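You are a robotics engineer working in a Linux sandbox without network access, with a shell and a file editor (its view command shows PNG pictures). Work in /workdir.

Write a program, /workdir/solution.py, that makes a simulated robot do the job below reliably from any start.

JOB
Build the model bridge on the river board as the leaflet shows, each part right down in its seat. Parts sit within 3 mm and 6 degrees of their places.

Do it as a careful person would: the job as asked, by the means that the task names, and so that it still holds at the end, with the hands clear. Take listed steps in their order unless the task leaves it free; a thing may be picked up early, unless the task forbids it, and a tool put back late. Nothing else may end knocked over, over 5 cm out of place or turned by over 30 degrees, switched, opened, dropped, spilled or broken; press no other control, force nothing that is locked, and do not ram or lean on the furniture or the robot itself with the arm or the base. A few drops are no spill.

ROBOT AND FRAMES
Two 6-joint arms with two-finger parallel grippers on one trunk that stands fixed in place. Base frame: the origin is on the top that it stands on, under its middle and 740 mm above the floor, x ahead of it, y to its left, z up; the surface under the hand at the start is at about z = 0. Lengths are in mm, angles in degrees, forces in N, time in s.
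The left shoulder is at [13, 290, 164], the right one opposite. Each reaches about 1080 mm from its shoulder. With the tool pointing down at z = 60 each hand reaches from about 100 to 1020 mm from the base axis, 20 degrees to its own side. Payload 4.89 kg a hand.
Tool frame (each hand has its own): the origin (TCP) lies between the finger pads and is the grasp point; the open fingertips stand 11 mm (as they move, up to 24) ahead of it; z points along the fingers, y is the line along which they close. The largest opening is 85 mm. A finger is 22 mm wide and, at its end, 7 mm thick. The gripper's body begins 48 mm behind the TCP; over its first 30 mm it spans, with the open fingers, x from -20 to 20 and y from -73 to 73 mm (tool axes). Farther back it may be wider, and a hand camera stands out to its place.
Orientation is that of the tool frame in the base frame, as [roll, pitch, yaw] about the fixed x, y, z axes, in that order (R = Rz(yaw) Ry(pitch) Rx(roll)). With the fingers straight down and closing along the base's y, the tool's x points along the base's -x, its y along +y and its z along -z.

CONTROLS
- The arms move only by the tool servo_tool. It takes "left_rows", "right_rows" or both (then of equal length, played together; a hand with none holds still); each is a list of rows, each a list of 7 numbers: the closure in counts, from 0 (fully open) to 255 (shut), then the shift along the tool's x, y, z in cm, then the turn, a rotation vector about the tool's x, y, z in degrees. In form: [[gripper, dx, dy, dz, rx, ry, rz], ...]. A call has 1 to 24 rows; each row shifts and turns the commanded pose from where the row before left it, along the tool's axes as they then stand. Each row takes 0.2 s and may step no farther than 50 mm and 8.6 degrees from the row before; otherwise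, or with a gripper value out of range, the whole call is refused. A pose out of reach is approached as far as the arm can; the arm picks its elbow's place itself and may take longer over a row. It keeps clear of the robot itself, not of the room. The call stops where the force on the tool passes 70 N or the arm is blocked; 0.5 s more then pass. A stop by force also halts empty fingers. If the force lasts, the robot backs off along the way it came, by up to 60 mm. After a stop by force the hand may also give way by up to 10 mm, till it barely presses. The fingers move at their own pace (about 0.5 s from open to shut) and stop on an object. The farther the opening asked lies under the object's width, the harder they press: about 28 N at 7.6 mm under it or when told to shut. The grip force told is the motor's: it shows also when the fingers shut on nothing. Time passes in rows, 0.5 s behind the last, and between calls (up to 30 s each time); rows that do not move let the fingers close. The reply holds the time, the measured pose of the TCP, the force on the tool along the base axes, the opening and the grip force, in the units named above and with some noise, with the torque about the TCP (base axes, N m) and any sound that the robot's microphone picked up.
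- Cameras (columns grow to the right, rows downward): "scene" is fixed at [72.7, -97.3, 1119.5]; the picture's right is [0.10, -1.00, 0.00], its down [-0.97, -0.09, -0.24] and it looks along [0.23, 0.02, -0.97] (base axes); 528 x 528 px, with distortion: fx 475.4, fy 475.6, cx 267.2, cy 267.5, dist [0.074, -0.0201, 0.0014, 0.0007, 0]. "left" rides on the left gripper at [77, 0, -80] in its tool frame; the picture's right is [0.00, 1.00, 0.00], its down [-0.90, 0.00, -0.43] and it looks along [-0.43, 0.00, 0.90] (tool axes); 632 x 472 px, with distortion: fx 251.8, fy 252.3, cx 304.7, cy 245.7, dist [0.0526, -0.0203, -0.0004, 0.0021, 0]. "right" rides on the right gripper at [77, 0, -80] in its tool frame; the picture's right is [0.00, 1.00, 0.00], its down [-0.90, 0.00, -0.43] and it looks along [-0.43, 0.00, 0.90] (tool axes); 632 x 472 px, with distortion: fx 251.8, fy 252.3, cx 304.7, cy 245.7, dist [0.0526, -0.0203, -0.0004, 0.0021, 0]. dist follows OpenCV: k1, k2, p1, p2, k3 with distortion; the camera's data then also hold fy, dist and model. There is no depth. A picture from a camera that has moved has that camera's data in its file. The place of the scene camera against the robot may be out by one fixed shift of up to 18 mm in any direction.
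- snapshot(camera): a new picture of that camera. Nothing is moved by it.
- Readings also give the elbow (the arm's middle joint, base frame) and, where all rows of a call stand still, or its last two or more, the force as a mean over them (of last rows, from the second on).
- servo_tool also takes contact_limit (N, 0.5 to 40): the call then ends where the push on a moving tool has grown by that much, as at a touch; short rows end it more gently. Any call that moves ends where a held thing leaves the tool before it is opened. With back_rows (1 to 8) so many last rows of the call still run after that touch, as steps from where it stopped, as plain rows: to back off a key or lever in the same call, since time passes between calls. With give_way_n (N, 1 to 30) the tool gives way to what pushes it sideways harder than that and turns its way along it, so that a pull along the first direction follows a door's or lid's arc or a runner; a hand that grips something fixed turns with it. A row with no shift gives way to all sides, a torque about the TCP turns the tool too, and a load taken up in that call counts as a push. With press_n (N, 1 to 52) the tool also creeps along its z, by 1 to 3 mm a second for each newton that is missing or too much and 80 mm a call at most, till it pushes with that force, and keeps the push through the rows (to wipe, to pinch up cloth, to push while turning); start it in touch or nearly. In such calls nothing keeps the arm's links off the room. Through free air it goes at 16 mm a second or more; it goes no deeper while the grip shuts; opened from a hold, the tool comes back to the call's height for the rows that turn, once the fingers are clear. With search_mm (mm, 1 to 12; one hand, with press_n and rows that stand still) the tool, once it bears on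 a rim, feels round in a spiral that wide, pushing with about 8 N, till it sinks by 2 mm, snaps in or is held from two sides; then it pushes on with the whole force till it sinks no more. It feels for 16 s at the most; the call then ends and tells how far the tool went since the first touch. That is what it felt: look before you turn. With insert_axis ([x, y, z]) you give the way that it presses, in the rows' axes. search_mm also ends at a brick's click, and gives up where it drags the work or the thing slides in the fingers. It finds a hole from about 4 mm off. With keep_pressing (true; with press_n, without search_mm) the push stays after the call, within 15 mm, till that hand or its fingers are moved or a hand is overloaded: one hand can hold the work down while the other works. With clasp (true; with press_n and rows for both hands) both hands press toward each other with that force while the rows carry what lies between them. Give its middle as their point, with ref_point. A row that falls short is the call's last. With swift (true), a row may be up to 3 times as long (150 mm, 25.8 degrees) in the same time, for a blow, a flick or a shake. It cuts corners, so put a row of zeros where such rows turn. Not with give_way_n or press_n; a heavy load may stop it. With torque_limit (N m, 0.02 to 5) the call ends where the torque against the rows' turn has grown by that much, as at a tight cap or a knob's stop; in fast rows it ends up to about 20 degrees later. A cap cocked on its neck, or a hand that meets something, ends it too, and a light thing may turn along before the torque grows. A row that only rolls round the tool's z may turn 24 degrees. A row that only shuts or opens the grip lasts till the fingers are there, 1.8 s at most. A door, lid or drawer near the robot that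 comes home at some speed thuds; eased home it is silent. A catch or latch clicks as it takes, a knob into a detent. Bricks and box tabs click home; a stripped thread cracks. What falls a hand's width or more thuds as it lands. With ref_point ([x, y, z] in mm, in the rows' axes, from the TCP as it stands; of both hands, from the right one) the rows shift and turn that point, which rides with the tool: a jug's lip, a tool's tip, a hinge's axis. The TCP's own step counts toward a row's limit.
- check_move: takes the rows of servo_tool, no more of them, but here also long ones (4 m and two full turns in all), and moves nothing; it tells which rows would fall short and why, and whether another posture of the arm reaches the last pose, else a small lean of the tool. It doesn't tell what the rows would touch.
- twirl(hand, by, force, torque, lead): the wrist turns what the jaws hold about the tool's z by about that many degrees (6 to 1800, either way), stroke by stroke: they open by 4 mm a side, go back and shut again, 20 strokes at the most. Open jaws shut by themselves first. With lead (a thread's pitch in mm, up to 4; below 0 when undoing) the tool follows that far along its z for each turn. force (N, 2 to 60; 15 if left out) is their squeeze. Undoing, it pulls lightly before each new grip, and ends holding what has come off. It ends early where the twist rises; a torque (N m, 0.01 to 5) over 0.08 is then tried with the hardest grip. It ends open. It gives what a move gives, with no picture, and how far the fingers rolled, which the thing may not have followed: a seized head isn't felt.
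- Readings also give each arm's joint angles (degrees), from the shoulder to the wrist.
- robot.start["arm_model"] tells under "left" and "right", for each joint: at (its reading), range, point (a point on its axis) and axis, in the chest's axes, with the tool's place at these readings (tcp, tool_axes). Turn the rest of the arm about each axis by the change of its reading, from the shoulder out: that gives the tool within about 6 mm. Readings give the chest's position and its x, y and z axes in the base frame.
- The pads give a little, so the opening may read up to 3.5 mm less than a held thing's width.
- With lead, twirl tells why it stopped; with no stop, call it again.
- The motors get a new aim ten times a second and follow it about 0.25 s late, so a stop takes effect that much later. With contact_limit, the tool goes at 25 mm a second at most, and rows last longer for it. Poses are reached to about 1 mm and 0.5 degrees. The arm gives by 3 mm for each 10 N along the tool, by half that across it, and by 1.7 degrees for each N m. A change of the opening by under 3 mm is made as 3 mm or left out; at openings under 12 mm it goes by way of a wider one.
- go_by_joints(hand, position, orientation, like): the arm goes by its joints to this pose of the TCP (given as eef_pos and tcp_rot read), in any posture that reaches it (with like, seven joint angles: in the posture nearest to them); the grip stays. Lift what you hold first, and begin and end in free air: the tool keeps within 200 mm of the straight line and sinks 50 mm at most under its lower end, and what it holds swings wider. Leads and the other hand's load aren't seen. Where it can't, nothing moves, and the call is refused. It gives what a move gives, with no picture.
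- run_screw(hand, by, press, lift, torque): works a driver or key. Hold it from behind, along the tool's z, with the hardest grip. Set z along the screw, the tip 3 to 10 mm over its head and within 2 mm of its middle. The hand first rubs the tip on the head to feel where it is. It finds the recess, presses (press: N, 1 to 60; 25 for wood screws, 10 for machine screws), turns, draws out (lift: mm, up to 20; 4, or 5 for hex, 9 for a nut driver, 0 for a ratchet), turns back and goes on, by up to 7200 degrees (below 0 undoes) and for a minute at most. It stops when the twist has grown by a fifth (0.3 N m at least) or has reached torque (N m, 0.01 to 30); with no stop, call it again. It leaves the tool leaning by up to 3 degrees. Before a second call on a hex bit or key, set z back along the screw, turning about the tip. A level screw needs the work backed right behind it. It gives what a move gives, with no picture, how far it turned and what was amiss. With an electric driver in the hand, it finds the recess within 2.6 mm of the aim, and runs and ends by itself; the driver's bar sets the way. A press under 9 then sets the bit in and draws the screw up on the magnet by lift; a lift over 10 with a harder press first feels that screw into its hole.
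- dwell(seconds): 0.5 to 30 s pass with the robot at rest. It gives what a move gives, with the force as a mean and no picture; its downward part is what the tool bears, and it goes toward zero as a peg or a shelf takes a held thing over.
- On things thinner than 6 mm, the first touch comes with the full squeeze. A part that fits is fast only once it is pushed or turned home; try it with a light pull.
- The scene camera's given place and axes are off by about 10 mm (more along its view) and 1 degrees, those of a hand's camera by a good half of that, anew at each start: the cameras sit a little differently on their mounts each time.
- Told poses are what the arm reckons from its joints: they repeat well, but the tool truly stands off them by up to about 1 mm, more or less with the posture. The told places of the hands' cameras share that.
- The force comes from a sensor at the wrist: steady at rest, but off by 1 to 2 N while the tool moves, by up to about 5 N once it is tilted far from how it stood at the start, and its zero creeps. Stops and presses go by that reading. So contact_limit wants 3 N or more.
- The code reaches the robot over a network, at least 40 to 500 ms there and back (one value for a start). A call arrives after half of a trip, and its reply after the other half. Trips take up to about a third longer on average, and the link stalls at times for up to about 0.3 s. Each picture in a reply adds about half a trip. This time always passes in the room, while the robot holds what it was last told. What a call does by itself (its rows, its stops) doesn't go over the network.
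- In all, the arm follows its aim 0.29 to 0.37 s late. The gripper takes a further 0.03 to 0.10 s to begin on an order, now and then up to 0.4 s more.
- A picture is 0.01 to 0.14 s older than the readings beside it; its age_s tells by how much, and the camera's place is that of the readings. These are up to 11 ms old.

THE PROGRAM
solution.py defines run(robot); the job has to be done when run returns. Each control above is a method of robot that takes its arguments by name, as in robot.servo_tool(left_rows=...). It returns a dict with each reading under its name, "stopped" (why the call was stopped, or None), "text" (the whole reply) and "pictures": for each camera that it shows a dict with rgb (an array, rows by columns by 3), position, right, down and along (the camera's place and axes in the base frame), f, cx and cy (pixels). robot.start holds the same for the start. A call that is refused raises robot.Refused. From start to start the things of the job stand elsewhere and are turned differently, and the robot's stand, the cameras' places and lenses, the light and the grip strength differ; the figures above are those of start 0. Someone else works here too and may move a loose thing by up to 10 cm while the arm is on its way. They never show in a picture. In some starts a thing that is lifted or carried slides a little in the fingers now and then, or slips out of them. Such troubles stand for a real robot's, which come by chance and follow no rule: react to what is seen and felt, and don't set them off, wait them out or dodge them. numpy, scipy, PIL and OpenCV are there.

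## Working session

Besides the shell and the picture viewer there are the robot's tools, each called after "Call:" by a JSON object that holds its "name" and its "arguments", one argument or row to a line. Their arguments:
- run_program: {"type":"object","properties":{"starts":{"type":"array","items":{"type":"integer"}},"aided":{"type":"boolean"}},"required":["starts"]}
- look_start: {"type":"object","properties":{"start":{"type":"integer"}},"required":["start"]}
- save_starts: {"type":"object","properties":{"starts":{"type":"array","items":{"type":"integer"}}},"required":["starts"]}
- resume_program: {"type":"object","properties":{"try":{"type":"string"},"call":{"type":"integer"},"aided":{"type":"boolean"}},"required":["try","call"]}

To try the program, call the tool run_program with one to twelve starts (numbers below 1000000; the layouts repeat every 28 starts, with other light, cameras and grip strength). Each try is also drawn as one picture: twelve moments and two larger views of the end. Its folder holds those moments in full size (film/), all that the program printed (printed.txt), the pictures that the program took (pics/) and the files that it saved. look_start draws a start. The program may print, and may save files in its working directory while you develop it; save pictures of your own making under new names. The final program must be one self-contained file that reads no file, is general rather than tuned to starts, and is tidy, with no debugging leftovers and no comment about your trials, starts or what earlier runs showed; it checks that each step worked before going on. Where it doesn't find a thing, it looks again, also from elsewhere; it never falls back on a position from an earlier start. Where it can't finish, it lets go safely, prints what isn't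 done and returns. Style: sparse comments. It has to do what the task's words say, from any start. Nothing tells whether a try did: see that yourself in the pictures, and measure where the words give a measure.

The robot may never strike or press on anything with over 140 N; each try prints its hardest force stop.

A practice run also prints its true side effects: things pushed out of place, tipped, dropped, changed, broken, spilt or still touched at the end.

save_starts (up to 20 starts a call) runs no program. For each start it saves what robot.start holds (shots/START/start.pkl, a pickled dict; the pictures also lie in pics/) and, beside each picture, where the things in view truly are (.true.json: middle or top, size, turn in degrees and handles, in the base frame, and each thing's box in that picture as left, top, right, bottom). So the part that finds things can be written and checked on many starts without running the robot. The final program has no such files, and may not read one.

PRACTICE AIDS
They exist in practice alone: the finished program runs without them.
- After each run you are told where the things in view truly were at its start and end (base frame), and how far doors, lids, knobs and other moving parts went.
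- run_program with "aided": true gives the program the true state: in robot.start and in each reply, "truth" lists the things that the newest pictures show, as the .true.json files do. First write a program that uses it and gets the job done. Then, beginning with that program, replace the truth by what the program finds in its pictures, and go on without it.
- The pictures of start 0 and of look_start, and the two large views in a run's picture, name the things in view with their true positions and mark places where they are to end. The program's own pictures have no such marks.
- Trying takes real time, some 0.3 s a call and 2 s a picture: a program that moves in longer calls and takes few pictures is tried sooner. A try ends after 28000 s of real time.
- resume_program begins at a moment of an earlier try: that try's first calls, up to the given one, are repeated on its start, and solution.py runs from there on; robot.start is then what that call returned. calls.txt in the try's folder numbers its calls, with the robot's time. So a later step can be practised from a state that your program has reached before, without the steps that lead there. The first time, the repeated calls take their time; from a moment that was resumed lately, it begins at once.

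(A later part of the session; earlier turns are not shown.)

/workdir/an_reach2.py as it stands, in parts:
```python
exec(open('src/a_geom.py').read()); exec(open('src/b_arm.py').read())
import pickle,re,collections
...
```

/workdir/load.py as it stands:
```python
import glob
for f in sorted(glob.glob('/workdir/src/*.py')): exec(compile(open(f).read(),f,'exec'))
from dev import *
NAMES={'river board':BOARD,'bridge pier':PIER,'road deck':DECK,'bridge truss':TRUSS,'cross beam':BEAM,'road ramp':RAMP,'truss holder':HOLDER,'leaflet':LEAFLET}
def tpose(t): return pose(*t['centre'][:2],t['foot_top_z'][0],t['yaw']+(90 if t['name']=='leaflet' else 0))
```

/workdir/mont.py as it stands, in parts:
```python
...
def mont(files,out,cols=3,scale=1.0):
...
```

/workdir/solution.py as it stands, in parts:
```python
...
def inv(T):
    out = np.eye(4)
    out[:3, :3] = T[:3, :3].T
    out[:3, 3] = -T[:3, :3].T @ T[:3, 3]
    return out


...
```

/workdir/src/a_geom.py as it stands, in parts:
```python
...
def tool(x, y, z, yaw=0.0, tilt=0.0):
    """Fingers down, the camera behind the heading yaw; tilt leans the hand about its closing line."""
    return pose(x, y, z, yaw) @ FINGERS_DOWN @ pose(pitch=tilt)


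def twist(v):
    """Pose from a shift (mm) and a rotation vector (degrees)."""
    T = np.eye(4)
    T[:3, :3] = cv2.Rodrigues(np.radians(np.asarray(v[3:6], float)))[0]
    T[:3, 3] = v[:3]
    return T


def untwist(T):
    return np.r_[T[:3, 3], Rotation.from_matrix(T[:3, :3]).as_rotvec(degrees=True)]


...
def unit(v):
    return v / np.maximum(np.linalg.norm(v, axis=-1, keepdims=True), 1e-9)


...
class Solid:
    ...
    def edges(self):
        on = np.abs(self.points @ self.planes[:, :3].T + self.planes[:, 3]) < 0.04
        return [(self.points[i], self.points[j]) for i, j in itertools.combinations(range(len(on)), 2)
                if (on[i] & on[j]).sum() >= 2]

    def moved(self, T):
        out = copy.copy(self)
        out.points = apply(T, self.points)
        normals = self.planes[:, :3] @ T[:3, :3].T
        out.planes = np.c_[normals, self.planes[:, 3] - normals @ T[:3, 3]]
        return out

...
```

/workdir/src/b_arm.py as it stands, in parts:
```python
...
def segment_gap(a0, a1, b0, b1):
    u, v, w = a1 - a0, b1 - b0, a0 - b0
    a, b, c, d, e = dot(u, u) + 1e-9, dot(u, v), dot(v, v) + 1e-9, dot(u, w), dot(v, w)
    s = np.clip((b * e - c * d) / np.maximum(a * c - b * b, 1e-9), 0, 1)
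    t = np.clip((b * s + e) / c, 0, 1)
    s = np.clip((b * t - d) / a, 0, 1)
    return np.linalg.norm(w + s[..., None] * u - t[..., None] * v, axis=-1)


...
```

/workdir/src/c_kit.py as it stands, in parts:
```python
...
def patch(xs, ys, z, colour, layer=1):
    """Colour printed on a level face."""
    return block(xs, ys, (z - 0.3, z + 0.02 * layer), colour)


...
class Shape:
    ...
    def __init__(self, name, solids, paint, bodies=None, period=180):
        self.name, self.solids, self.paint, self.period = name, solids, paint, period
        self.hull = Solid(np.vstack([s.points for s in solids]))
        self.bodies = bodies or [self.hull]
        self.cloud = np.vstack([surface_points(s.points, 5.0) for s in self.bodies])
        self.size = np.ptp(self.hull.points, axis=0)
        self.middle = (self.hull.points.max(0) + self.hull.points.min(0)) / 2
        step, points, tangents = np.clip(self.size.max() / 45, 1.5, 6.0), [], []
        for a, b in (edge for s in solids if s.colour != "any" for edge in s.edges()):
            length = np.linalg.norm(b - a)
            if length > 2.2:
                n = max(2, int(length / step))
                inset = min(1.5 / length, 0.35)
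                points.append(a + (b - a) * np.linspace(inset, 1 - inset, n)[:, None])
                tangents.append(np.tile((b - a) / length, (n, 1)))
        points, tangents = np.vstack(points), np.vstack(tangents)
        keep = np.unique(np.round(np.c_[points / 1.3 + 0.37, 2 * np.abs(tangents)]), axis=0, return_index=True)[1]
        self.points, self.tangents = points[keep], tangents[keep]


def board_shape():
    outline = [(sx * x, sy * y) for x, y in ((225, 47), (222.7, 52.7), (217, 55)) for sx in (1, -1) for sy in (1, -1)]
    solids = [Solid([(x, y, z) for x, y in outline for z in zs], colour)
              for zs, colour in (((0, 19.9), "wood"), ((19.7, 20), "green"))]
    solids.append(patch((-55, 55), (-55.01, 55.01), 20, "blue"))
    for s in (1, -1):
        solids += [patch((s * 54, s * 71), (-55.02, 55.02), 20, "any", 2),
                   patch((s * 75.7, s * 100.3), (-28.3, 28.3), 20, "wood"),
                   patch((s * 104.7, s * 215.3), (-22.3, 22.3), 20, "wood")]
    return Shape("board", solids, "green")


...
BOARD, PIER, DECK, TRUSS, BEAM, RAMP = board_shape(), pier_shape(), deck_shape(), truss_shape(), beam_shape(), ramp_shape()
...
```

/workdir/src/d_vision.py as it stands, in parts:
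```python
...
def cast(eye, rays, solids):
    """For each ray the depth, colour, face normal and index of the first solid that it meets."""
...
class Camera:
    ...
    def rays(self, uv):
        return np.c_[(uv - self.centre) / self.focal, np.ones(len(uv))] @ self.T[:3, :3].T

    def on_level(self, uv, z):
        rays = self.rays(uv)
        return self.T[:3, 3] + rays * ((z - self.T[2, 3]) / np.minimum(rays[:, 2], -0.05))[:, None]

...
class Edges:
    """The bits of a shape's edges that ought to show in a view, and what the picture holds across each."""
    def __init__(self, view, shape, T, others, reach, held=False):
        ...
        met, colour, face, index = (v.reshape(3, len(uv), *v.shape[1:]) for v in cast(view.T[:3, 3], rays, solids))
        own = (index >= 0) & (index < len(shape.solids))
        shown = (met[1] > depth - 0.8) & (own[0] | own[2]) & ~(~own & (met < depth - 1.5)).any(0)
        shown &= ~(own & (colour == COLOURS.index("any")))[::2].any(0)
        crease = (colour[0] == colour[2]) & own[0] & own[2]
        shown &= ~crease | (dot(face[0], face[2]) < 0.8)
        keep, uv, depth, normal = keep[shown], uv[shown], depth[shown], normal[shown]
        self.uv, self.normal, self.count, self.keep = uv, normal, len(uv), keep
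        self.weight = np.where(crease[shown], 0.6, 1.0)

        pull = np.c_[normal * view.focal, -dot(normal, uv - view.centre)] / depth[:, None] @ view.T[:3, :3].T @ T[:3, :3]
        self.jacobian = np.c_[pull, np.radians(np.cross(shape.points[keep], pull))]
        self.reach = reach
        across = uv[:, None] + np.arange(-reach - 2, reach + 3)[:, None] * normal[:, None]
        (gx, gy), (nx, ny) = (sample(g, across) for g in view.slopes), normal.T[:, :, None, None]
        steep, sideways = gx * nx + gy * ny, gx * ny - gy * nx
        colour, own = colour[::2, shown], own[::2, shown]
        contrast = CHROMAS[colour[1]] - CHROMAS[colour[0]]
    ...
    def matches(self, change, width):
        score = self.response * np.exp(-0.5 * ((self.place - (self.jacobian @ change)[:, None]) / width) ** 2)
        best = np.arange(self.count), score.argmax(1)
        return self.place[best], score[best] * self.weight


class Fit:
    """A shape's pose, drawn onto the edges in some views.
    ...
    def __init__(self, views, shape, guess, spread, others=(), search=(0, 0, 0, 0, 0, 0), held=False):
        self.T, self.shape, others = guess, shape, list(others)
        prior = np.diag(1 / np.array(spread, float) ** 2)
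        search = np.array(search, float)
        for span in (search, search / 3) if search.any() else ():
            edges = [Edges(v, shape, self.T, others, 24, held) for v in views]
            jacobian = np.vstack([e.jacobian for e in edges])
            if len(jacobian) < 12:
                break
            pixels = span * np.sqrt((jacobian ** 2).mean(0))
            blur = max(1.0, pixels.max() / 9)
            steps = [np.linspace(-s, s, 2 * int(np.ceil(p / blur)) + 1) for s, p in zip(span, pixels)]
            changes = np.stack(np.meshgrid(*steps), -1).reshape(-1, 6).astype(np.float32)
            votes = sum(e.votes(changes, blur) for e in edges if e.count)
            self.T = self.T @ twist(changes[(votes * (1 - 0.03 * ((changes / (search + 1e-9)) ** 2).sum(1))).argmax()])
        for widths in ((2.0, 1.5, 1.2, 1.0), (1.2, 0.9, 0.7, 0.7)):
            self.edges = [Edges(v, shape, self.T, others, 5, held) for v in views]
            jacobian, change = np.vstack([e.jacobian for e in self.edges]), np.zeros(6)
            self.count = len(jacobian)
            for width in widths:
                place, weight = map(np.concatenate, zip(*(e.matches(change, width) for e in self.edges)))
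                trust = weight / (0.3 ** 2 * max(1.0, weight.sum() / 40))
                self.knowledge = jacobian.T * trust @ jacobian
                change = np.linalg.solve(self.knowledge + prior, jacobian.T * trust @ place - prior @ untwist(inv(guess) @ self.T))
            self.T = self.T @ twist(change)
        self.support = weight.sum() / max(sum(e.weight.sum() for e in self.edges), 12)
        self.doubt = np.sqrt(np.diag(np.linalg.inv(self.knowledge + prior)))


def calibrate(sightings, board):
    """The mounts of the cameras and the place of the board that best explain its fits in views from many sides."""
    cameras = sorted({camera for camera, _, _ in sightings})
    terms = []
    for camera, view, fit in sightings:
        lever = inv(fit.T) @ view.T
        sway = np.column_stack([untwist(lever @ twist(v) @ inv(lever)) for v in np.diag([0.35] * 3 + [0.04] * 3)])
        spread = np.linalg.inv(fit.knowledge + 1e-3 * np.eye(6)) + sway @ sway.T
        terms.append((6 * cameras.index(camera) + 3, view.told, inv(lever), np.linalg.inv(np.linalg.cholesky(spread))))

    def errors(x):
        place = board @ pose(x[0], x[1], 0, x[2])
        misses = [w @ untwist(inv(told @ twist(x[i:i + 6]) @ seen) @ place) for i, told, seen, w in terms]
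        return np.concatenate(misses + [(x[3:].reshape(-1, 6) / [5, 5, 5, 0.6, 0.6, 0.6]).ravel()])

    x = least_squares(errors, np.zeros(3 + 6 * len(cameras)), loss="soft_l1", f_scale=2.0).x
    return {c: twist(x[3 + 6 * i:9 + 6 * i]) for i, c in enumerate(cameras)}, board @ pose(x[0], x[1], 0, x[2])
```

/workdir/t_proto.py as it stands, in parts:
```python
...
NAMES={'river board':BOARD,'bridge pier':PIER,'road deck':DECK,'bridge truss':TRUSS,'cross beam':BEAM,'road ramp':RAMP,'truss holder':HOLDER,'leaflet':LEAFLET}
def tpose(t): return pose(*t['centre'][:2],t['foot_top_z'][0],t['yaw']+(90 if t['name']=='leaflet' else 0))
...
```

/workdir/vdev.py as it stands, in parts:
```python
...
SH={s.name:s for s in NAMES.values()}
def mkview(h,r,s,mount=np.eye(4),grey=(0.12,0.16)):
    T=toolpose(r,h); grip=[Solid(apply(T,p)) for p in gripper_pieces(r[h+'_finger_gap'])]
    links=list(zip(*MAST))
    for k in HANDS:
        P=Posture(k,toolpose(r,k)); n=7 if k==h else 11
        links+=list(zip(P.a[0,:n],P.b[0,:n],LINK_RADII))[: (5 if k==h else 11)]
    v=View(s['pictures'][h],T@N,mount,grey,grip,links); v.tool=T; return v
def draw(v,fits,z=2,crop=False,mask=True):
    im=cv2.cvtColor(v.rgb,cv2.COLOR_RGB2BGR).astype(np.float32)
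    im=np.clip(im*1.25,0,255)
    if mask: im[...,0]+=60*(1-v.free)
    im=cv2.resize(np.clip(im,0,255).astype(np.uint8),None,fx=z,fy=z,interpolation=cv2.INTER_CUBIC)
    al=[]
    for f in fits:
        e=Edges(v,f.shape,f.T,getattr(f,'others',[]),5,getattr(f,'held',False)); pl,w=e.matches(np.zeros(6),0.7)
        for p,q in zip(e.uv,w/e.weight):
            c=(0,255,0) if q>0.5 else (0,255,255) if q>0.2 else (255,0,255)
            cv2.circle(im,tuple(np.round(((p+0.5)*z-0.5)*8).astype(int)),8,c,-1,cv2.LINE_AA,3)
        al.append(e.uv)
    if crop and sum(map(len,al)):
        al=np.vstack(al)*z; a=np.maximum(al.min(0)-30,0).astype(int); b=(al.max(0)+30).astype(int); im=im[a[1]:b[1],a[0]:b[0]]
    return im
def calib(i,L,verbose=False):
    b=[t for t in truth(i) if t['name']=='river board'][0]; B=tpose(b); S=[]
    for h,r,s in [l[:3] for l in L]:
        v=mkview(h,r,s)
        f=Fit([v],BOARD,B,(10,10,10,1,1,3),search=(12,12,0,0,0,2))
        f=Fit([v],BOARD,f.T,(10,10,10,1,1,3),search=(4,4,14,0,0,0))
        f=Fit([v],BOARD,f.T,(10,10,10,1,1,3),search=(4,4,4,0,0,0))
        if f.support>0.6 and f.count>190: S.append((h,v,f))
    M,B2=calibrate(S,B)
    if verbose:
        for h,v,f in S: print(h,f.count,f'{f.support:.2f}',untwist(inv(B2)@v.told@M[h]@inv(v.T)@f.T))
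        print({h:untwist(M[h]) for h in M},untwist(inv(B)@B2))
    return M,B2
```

```bash
cd /workdir && python - <<'E'
s=open('src/c_kit.py').read()
a=s.index("        step, points, tangents = np.clip")
b=s.index("def board_shape")
s=s[:a]+'''        self.points, self.tangents, self.weights = edge_samples(solids, np.clip(self.size.max() / 45, 1.5, 6.0))


def edge_samples(solids, step):
    """Points, directions and weights along the edges; of two that run close together the upper, later one counts."""
    samples, taken = [], np.zeros((0, 2, 3))
    for solid in (s for s in reversed(solids) if s.colour != "any"):
        for a, b in sorted(solid.edges(), key=lambda ends: -ends[0][2] - ends[1][2]):
            length = np.linalg.norm(b - a)
            if length > 2.2:
                n, inset = max(3, int(length / step)), min(1.5 / length, 0.3)
                points = a + (b - a) * np.linspace(inset, 1 - inset, n)[:, None]
                beside = taken[np.abs(unit(taken[:, 1] - taken[:, 0]) @ (b - a)) > 0.99 * length]
                gaps = segment_gap(points[:, None], points[:, None], beside[:, 0], beside[:, 1])
                samples += [(p, (b - a) / length, (6 / n) ** 0.5) for p in points[(gaps > 1.15).all(1)]]
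                taken = np.r_[taken, [(a, b)]]
    return map(np.array, zip(*samples))


'''+s[b:]
s=s.replace("""patch((s * 104.7, s * 215.3), (-22.3, 22.3), 20, "wood")""","""patch((s * 104.6, s * 215.2), (-22.3, 22.3), 20, "wood")""")
open('src/c_kit.py','w').write(s)
s=open('src/b_arm.py').read()
s=s.replace("""    s = np.clip((b * e - c * d) / np.maximum(a * c - b * b, 1e-9), 0, 1)""","""    s = np.clip((b * e - c * d) / np.maximum(a * c - b * b, 1e-9), 0, 1)""")
open('src/b_arm.py','w').write(s)
s=open('src/d_vision.py').read()
s=s.replace('''        self.weight = np.where(crease[shown], 0.6, 1.0)
''','''        self.weight = shape.weights[keep] * np.where(crease[shown], 0.6, 1.0) * np.where(points[keep, 2] < 3, 0.4, 1.0)
        self.outward = (own[0] * 1.0 - own[2])[shown]
''')
a=s.index("        for widths in ((2.0")
b=s.index("def calibrate")
s=s[:a]+'''        # A seventh unknown lets the whole outline seem a little fatter or thinner than it is.
        prior = np.diag(1 / np.r_[spread, 0.25] ** 2)
        for widths in ((2.0, 1.5, 1.2, 1.0), (1.2, 0.9, 0.7, 0.7)):
            self.edges = [Edges(v, shape, self.T, others, 5, held) for v in views]
            jacobian, change = np.vstack([np.c_[e.jacobian, e.outward] for e in self.edges]), np.zeros(7)
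            for width in widths:
                place, weight = map(np.concatenate, zip(*(e.matches(change, width) for e in self.edges)))
                trust = weight / (0.3 ** 2 * max(1.0, weight.sum() / 40))
                normal = jacobian.T * trust @ jacobian + prior
                change = np.linalg.solve(normal, jacobian.T * trust @ place - prior @ np.r_[untwist(inv(guess) @ self.T), 0])
            self.T = self.T @ twist(change)
        self.count = len(jacobian)
        self.support = weight.sum() / max(sum(e.weight.sum() for e in self.edges), 8)
        self.covariance = np.linalg.inv(normal)[:6, :6]
        self.doubt = np.sqrt(np.diag(self.covariance))


'''+s[b:]
s=s.replace("        prior = np.diag(1 / np.array(spread, float) ** 2)\n","")
s=s.replace("""        score = self.response * np.exp(-0.5 * ((self.place - (self.jacobian @ change)[:, None]) / width) ** 2)""","""        expected = self.jacobian @ change[:6] + self.outward * change[6]
        score = self.response * np.exp(-0.5 * ((self.place - expected[:, None]) / width) ** 2)""")
s=s.replace("spread = np.linalg.inv(fit.knowledge + 1e-3 * np.eye(6)) + sway @ sway.T","spread = fit.covariance + sway @ sway.T")
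open('src/d_vision.py','w').write(s)
E
sed -i 's/matches(np.zeros(6)/matches(np.zeros(7)/' vdev.py t6.py
sed -i 's/(10,10,10,1,1,3),search=(4,4,4/(20,20,20,3,3,3),search=(4,4,4/' vdev.py
cat > t2.py <<'E'
exec(open('vdev.py').read())
ims=[]
for i in (0,2):
  M,B=calib(i,pickle.load(open(f'runs/007_start{i}/log.pkl','rb')),True)
  L=pickle.load(open(f'runs/008_start{i}/log.pkl','rb'))
  for h,r,s,tag,kw in L:
    v=mkview(h,r,s,M[h]); shape=SH[kw['shape']]
    if tag in('hover',):
        f=Fit([v],shape,kw['T'],(5,5,.5,.2,.2,3),search=(4,4,0,0,0,4)); P=f.T
        print(tag,shape.name,f.count,f'{f.support:.2f}',untwist(inv(kw['T'])@f.T),f.doubt)
    elif tag in ('lifted','above'):
        T=v.tool@inv(kw['G'])
        sp=(2,.4,2,.5,2,.5) if abs(kw['G'][1,1])>.5 else (.4,2,2,2,.5,.5)
        f=Fit([v],shape,T,sp,held=True); f.held=True
        print(tag,shape.name,f.count,f'{f.support:.2f}',untwist(inv(T)@f.T),f.doubt)
    else: continue
    if shape in (RAMP,TRUSS): ims.append(draw(v,[f],2,False,False)[100:900,430:830])
mont(ims,'v/a.png',4,1)
E
python t2.py
```

```text
left 272 0.85 [ 0.28  0.24  0.24  0.57 -0.27 -0.03]
left 338 0.86 [-0.2  -0.16  0.12 -0.08 -0.05  0.  ]
left 230 0.90 [ 0.07 -0.12 -0.02  0.09  0.04 -0.02]
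left 336 0.90 [ 0.27 -0.02 -0.06 -0.05  0.01  0.03]
left 279 0.91 [-0.07 -0.24  0.06 -0.04  0.05 -0.04]
right 337 0.87 [-0.15 -0.11  0.31  0.13  0.05 -0.01]
right 422 0.84 [ 0.15  0.46  0.02  0.26 -0.01  0.01]
right 338 0.89 [-0.2   0.17 -0.09 -0.16  0.03  0.01]
{'left': array([ 3.94,  3.83, -5.72,  0.29,  0.22,  0.11]), 'right': array([-4.17, -0.19, -0.19, -0.51,  0.01, -0.11])} [-0.22 -0.19  0.    0.    0.   -0.24]
hover pier 175 0.74 [-0.06 -0.37  0.61 -0.52 -0.07  0.49] [0.12 0.2  0.35 0.15 0.19 0.15]
lifted pier 159 0.70 [-0.48 -0.38 -0.56  0.16  0.34 -0.28] [0.11 0.19 0.23 0.13 0.17 0.13]
above pier 168 0.65 [-0.32 -1.72  1.15 -0.65 -0.25 -0.17] [0.11 0.18 0.21 0.13 0.17 0.12]
hover pier 170 0.63 [-0.4  -0.93  0.17 -0.33  0.02 -0.02] [0.12 0.21 0.37 0.16 0.19 0.14]
lifted pier 173 0.59 [-0.4  -1.9  -0.01 -1.18 -0.27  0.04] [0.11 0.19 0.23 0.13 0.17 0.12]
above pier 162 0.60 [-0.25 -2.34  0.56 -0.83 -0.42 -0.22] [0.12 0.21 0.25 0.14 0.18 0.13]
hover deck 330 0.87 [-0.33 -0.15  0.48  0.01 -0.01  0.15] [0.06 0.06 0.16 0.18 0.11 0.05]
lifted deck 274 0.89 [-0.46  0.39  1.02  0.08 -0.1  -0.08] [0.04 0.06 0.08 0.27 0.08 0.03]
above deck 275 0.86 [ 0.31  0.45  0.96  0.35 -1.22 -1.03] [0.04 0.06 0.07 0.27 0.08 0.03]
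hover truss 315 0.86 [ 0.03 -0.41 -0.34  0.13  0.02  0.16] [0.19 0.1  0.29 0.08 0.13 0.04]
lifted truss 202 0.76 [ 0.24  0.2   0.08  0.28 -0.13 -0.08] [0.12 0.09 0.13 0.07 0.08 0.04]
above truss 202 0.76 [ 0.4   0.27 -0.03  0.5  -0.37 -0.18] [0.12 0.08 0.13 0.06 0.09 0.04]
hover truss 314 0.84 [ 0.17 -0.54 -0.18  0.14 -0.07  0.08] [0.18 0.1  0.29 0.08 0.13 0.04]
lifted truss 202 0.69 [ 0.15 -0.05 -0.22  0.06  0.01 -0.11] [0.11 0.09 0.13 0.07 0.08 0.04]
above truss 187 0.71 [-0.19 -0.19 -0.28 -0.12  0.17 -0.22] [0.11 0.09 0.11 0.07 0.08 0.04]
hover beam 101 0.95 [-0.18 -0.54 -0.11  0.09 -0.01  0.4 ] [0.08 0.18 0.34 0.17 0.2  0.12]
lifted beam 80 0.96 [ 0.23 -0.64 -1.    0.23 -0.24 -0.38] [0.08 0.29 0.37 0.25 0.21 0.11]
above beam 79 0.72 [ 0.2  -0.92 -0.72  0.1  -0.23 -0.23] [0.09 0.29 0.37 0.25 0.23 0.12]
hover beam 100 0.96 [-0.56  0.07  0.22  0.15 -0.    0.04] [0.08 0.17 0.34 0.18 0.2  0.12]
lifted beam 80 0.89 [-0.28  0.27  0.26  0.11 -0.39 -0.17] [0.08 0.35 0.47 0.43 0.22 0.11]
above beam 79 0.72 [-0.38  0.36  0.06  0.04 -0.08  0.  ] [0.1  0.33 0.42 0.29 0.25 0.11]
hover beam 184 0.93 [-0.59 -0.95 -0.16  0.02 -0.02 -0.31] [0.07 0.16 0.38 0.19 0.17 0.11]
lifted beam 56 0.94 [ 0.08 -1.62  0.86 -0.06  0.01 -0.16] [0.16 0.19 0.34 0.28 0.45 0.12]
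above beam 56 0.64 [ 0.06 -1.4   0.63  0.23 -0.   -0.23] [0.16 0.5  0.73 0.64 0.45 0.15]
hover ramp 210 0.60 [-0.54  0.12 -0.69 -0.1   0.03  0.18] [0.1  0.1  0.18 0.2  0.17 0.1 ]
lifted ramp 210 0.62 [-1.18  0.27 -0.63  0.32 -0.26  0.17] [0.07 0.13 0.08 0.27 0.12 0.11]
left 242 0.82 [ 0.    0.31 -0.1   0.25 -0.05 -0.  ]
left 338 0.88 [ 0.05  0.29  0.34 -0.09 -0.12  0.02]
left 293 0.90 [ 0.02 -0.23 -0.   -0.13 -0.05 -0.04]
left 338 0.92 [-0.12 -0.2   0.16 -0.    0.03  0.06]
left 305 0.89 [ 0.15 -0.43 -0.52 -0.34 -0.16  0.  ]
right 296 0.86 [-0.38  0.27  0.22 -0.21  0.18  0.01]
right 407 0.84 [ 0.16  0.15  0.28 -0.    0.08  0.08]
right 336 0.91 [ 0.1   0.06  0.14 -0.09 -0.04  0.01]
right 280 0.91 [-0.17 -0.27 -0.3  -0.36  0.16 -0.12]
{'left': array([ 2.02,  0.32, -0.52, -0.36,  0.52,  0.17]), 'right': array([  1.82,  -4.92, -12.07,  -0.48,   0.27,  -0.78])} [-0.39 -0.23  0.    0.    0.   -0.06]
hover pier 182 0.68 [-0.36 -0.5  -0.24 -0.08 -0.03  0.19] [0.11 0.2  0.34 0.15 0.18 0.14]
lifted pier 160 0.55 [-0.39 -1.04 -0.3  -1.23  0.13  0.24] [0.1  0.23 0.26 0.14 0.15 0.12]
above pier 164 0.32 [-0.55 -0.24  0.67  0.83  0.47  0.51] [0.11 0.36 0.45 0.25 0.17 0.15]
hover pier 187 0.73 [-0.2  -0.37  0.56 -0.43  0.14  0.18] [0.11 0.2  0.34 0.15 0.17 0.15]
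lifted pier 160 0.72 [-0.27 -0.74  0.73 -0.47 -0.06 -0.15] [0.11 0.18 0.19 0.12 0.16 0.12]
```

```bash
cd /workdir && cat > t3.py <<'E'
exec(open('vdev.py').read())
ims=[]
for i in (0,2):
  M,B=calib(i,pickle.load(open(f'runs/007_start{i}/log.pkl','rb')))
  L=pickle.load(open(f'runs/008_start{i}/log.pkl','rb'))
  for h,r,s,tag,kw in L:
    if kw['shape']=='pier' and tag in ('lifted','above'):
        v=mkview(h,r,s,M[h]); shape=PIER
        T=v.tool@inv(kw['G'])
        f=Fit([v],shape,T,(.4,2,2,2,.5,.5),held=True); f.held=True
        v.rgb=np.clip(v.rgb*1.5,0,255).astype(np.uint8)
        ims.append(draw(v,[f],5,True,False))
mont(ims[:6],'v/a.png',6,0.9)
E
python t3.py
```

```text
(no output)
```

View /workdir/v/a.png

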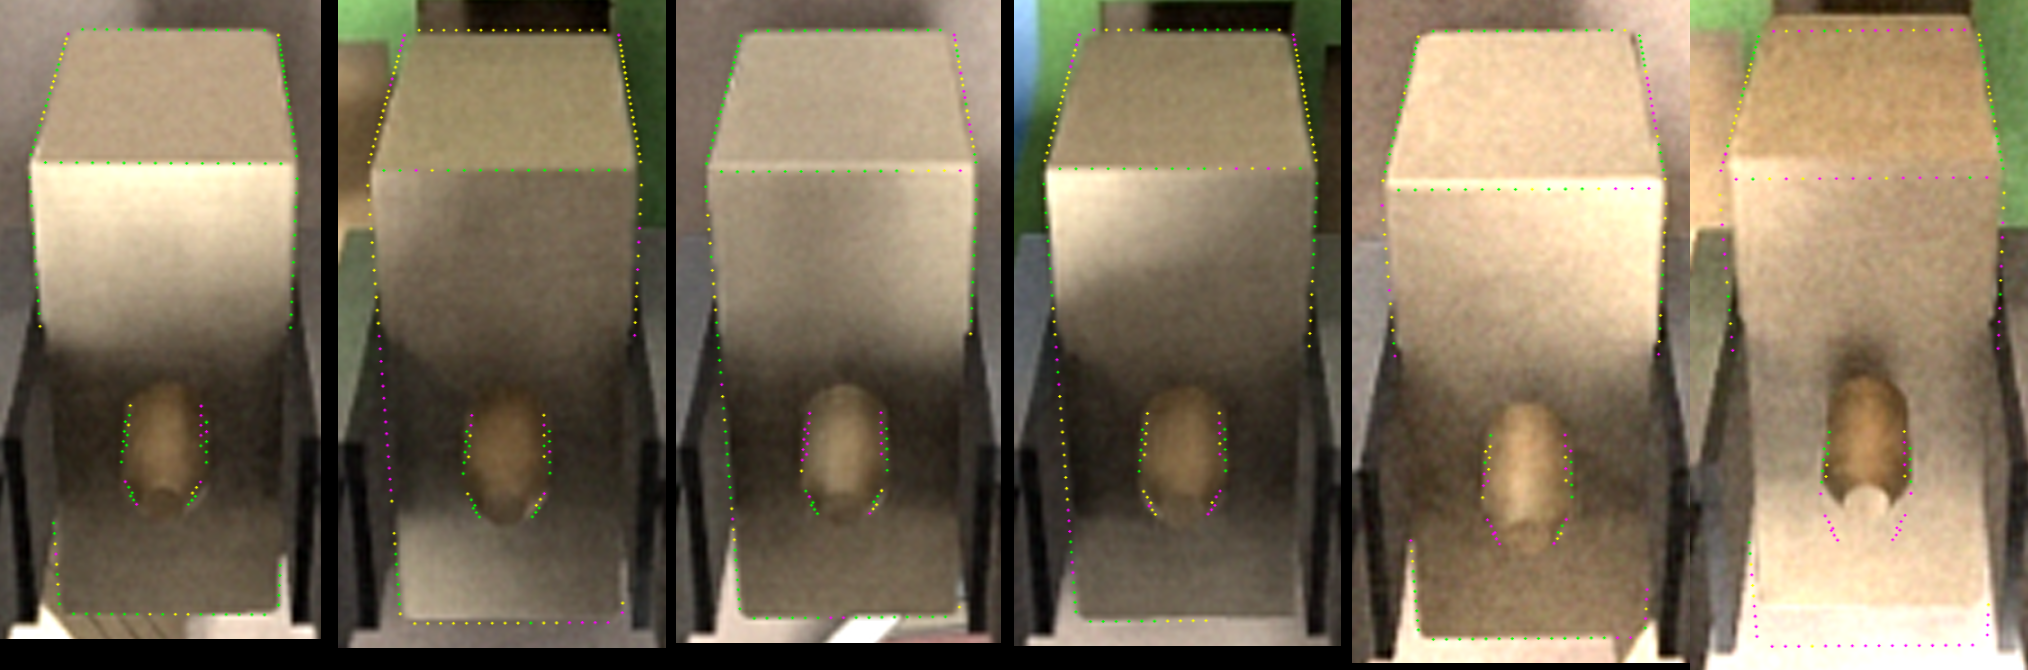

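```bash
cd /workdir && cat > t7.py <<'E'
exec(open('vdev.py').read())
acc={}
for i in (0,2,5,7,24):
    L=pickle.load(open(f'runs/007_start{i}/log.pkl','rb')); M,B=calib(i,L)
    for l in L:
        h,r,s=l[:3]; v=mkview(h,r,s,M[h])
        th=[(NAMES[t['name']],tpose(t)) for t in s['truth'] if t['name'] in NAMES and t['tilt']==0]
        sol=[b.moved(T) for sh,T in th for b in sh.solids]; own=[sh.name for sh,T in th for b in sh.solids]
        yy,xx=np.mgrid[0:472:2,0:632:2]; uv=np.c_[xx.ravel(),yy.ravel()].astype(float)
        d,c,n,ix=cast(v.T[:3,3],v.rays(uv),sol)
        P=v.on_level(uv,0); ontab=(P[:,0]>60)&(P[:,0]<450)&(np.abs(P[:,1])<450)
        lab=np.where(ix>=0,ix,np.where(ontab,-1,-2)).reshape(xx.shape)
        pure=(ndimage.maximum_filter(lab,3)==ndimage.minimum_filter(lab,3))&(v.free[::2,::2]>0)
        ch=v.chroma[::2,::2]; li=v.light[::2,::2]; ref=np.median(li[pure&(lab==-1)]) if (pure&(lab==-1)).any() else 4.8
        top=(n[:,2]>0.5).reshape(xx.shape)
        for k in np.unique(lab[pure]):
            if k==-2: continue
            for tp in (0,1):
                m=pure&(lab==k)&(top==tp)
                key=('table',) if k<0 else (sol[k].colour,own[k],tp)
                if m.any(): acc.setdefault(key,[]).append(np.c_[ch[m],li[m]-ref,li[m]][::(20 if k<0 else 1)])
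for k,a in sorted(acc.items()):
    a=np.vstack(a)
    if len(a)<100 or k[0]=='any': continue
    u=a[:,0]-0.65*a[:,1]
    q=lambda x:np.percentile(x,[3,15,50,85,97])
    print(k,len(a),'\n    a',q(a[:,0]),'b',q(a[:,1]),'u',q(u),'L',q(a[:,2]))
E
python t7.py
```

```text
('blue', 'board', 1) 83731 
    a [-0.67 -0.62 -0.54 -0.36 -0.24] b [-0.74 -0.7  -0.63 -0.47 -0.33] u [-0.2  -0.17 -0.13 -0.06 -0.02] L [-0.46 -0.27  0.    0.32  0.55]
('green', 'board', 1) 103836 
    a [-0.46 -0.45 -0.43 -0.41 -0.39] b [0.21 0.24 0.26 0.28 0.31] u [-0.64 -0.62 -0.6  -0.57 -0.55] L [-0.54 -0.34 -0.13 -0.01  0.13]
('paper', 'leaflet', 0) 209928 
    a [-0.24 -0.09 -0.07 -0.05  0.19] b [-0.13 -0.09 -0.06  0.04  0.23] u [-0.26 -0.05 -0.03 -0.02  0.1 ] L [-0.54  0.04  0.52  0.78  1.  ]
('red', 'truss', 0) 9879 
    a [0.81 0.94 1.01 1.08 1.13] b [0.46 0.52 0.57 0.65 0.71] u [0.49 0.58 0.64 0.68 0.71] L [-1.23 -1.08 -0.84 -0.64 -0.34]
('red', 'truss', 1) 2810 
    a [0.78 0.85 0.92 0.98 1.03] b [0.39 0.45 0.49 0.54 0.6 ] u [0.52 0.56 0.6  0.63 0.66] L [-0.83 -0.67 -0.45 -0.24 -0.12]
('road', 'deck', 1) 8253 
    a [-0.12 -0.11 -0.1  -0.09 -0.07] b [-0.17 -0.16 -0.14 -0.12 -0.09] u [-0.02 -0.02 -0.01 -0.    0.01] L [-0.64 -0.51 -0.21 -0.05  0.04]
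('road', 'ramp', 1) 16746 
    a [-0.12 -0.11 -0.1  -0.08 -0.06] b [-0.17 -0.16 -0.14 -0.11 -0.05] u [-0.03 -0.02 -0.01 -0.    0.02] L [-0.76 -0.6  -0.42 -0.01  0.07]
('stone', 'pier', 0) 5683 
    a [-0.03 -0.01  0.02  0.04  0.06] b [0.   0.05 0.1  0.15 0.18] u [-0.08 -0.07 -0.05 -0.03 -0.02] L [-0.76 -0.53 -0.28  0.07  0.46]
('stone', 'pier', 1) 5703 
    a [-0.03 -0.02 -0.01  0.01  0.04] b [0.02 0.05 0.07 0.1  0.17] u [-0.07 -0.06 -0.05 -0.05 -0.04] L [-0.14  0.07  0.32  0.44  0.51]
('table',) 44385 
    a [-0.03 -0.01  0.    0.02  0.04] b [-0.04 -0.02  0.    0.02  0.06] u [-0.01 -0.01  0.    0.01  0.02] L [-0.5  -0.22  0.    0.15  0.25]
('wood', 'board', 0) 922 
    a [0.03 0.08 0.14 0.19 0.22] b [0.19 0.29 0.36 0.42 0.44] u [-0.19 -0.13 -0.09 -0.05 -0.  ] L [-1.   -0.86 -0.5  -0.14  0.1 ]
('wood', 'board', 1) 68454 
    a [0.03 0.05 0.07 0.1  0.12] b [0.18 0.22 0.27 0.33 0.36] u [-0.14 -0.12 -0.1  -0.09 -0.07] L [-0.43 -0.11  0.15  0.34  0.47]
('wood', 'deck', 0) 1750 
    a [0.04 0.1  0.13 0.15 0.16] b [0.15 0.31 0.36 0.41 0.45] u [-0.14 -0.13 -0.1  -0.08 -0.04] L [-0.98 -0.84 -0.71 -0.43 -0.07]
('wood', 'holder', 0) 6133 
    a [0.13 0.14 0.16 0.18 0.29] b [0.29 0.33 0.37 0.41 0.53] u [-0.11 -0.1  -0.08 -0.06 -0.03] L [-1.39 -0.59 -0.34 -0.12  0.13]
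('wood', 'holder', 1) 9540 
    a [0.11 0.13 0.16 0.21 0.29] b [0.25 0.29 0.33 0.38 0.51] u [-0.09 -0.08 -0.05 -0.02  0.  ] L [-0.63 -0.38 -0.09  0.14  0.27]
('wood', 'pier', 1) 133 
    a [0.03 0.04 0.06 0.08 0.09] b [0.18 0.2  0.24 0.28 0.32] u [-0.12 -0.11 -0.1  -0.09 -0.08] L [-0.35 -0.1   0.12  0.42  0.69]
('wood', 'ramp', 0) 9947 
    a [0.06 0.09 0.11 0.13 0.15] b [0.23 0.28 0.34 0.38 0.41] u [-0.13 -0.12 -0.11 -0.09 -0.08] L [-0.67 -0.47 -0.24 -0.04  0.2 ]
('yellow', 'beam', 0) 1861 
    a [0.16 0.17 0.21 0.24 0.25] b [1.01 1.19 1.35 1.47 1.62] u [-0.82 -0.75 -0.67 -0.57 -0.48] L [-0.94 -0.68 -0.49 -0.22 -0.05]
('yellow', 'beam', 1) 4037 
    a [0.12 0.14 0.16 0.19 0.22] b [0.66 0.88 1.18 1.34 1.44] u [-0.77 -0.7  -0.6  -0.42 -0.3 ] L [-0.31 -0.17 -0.04  0.18  0.32]
```

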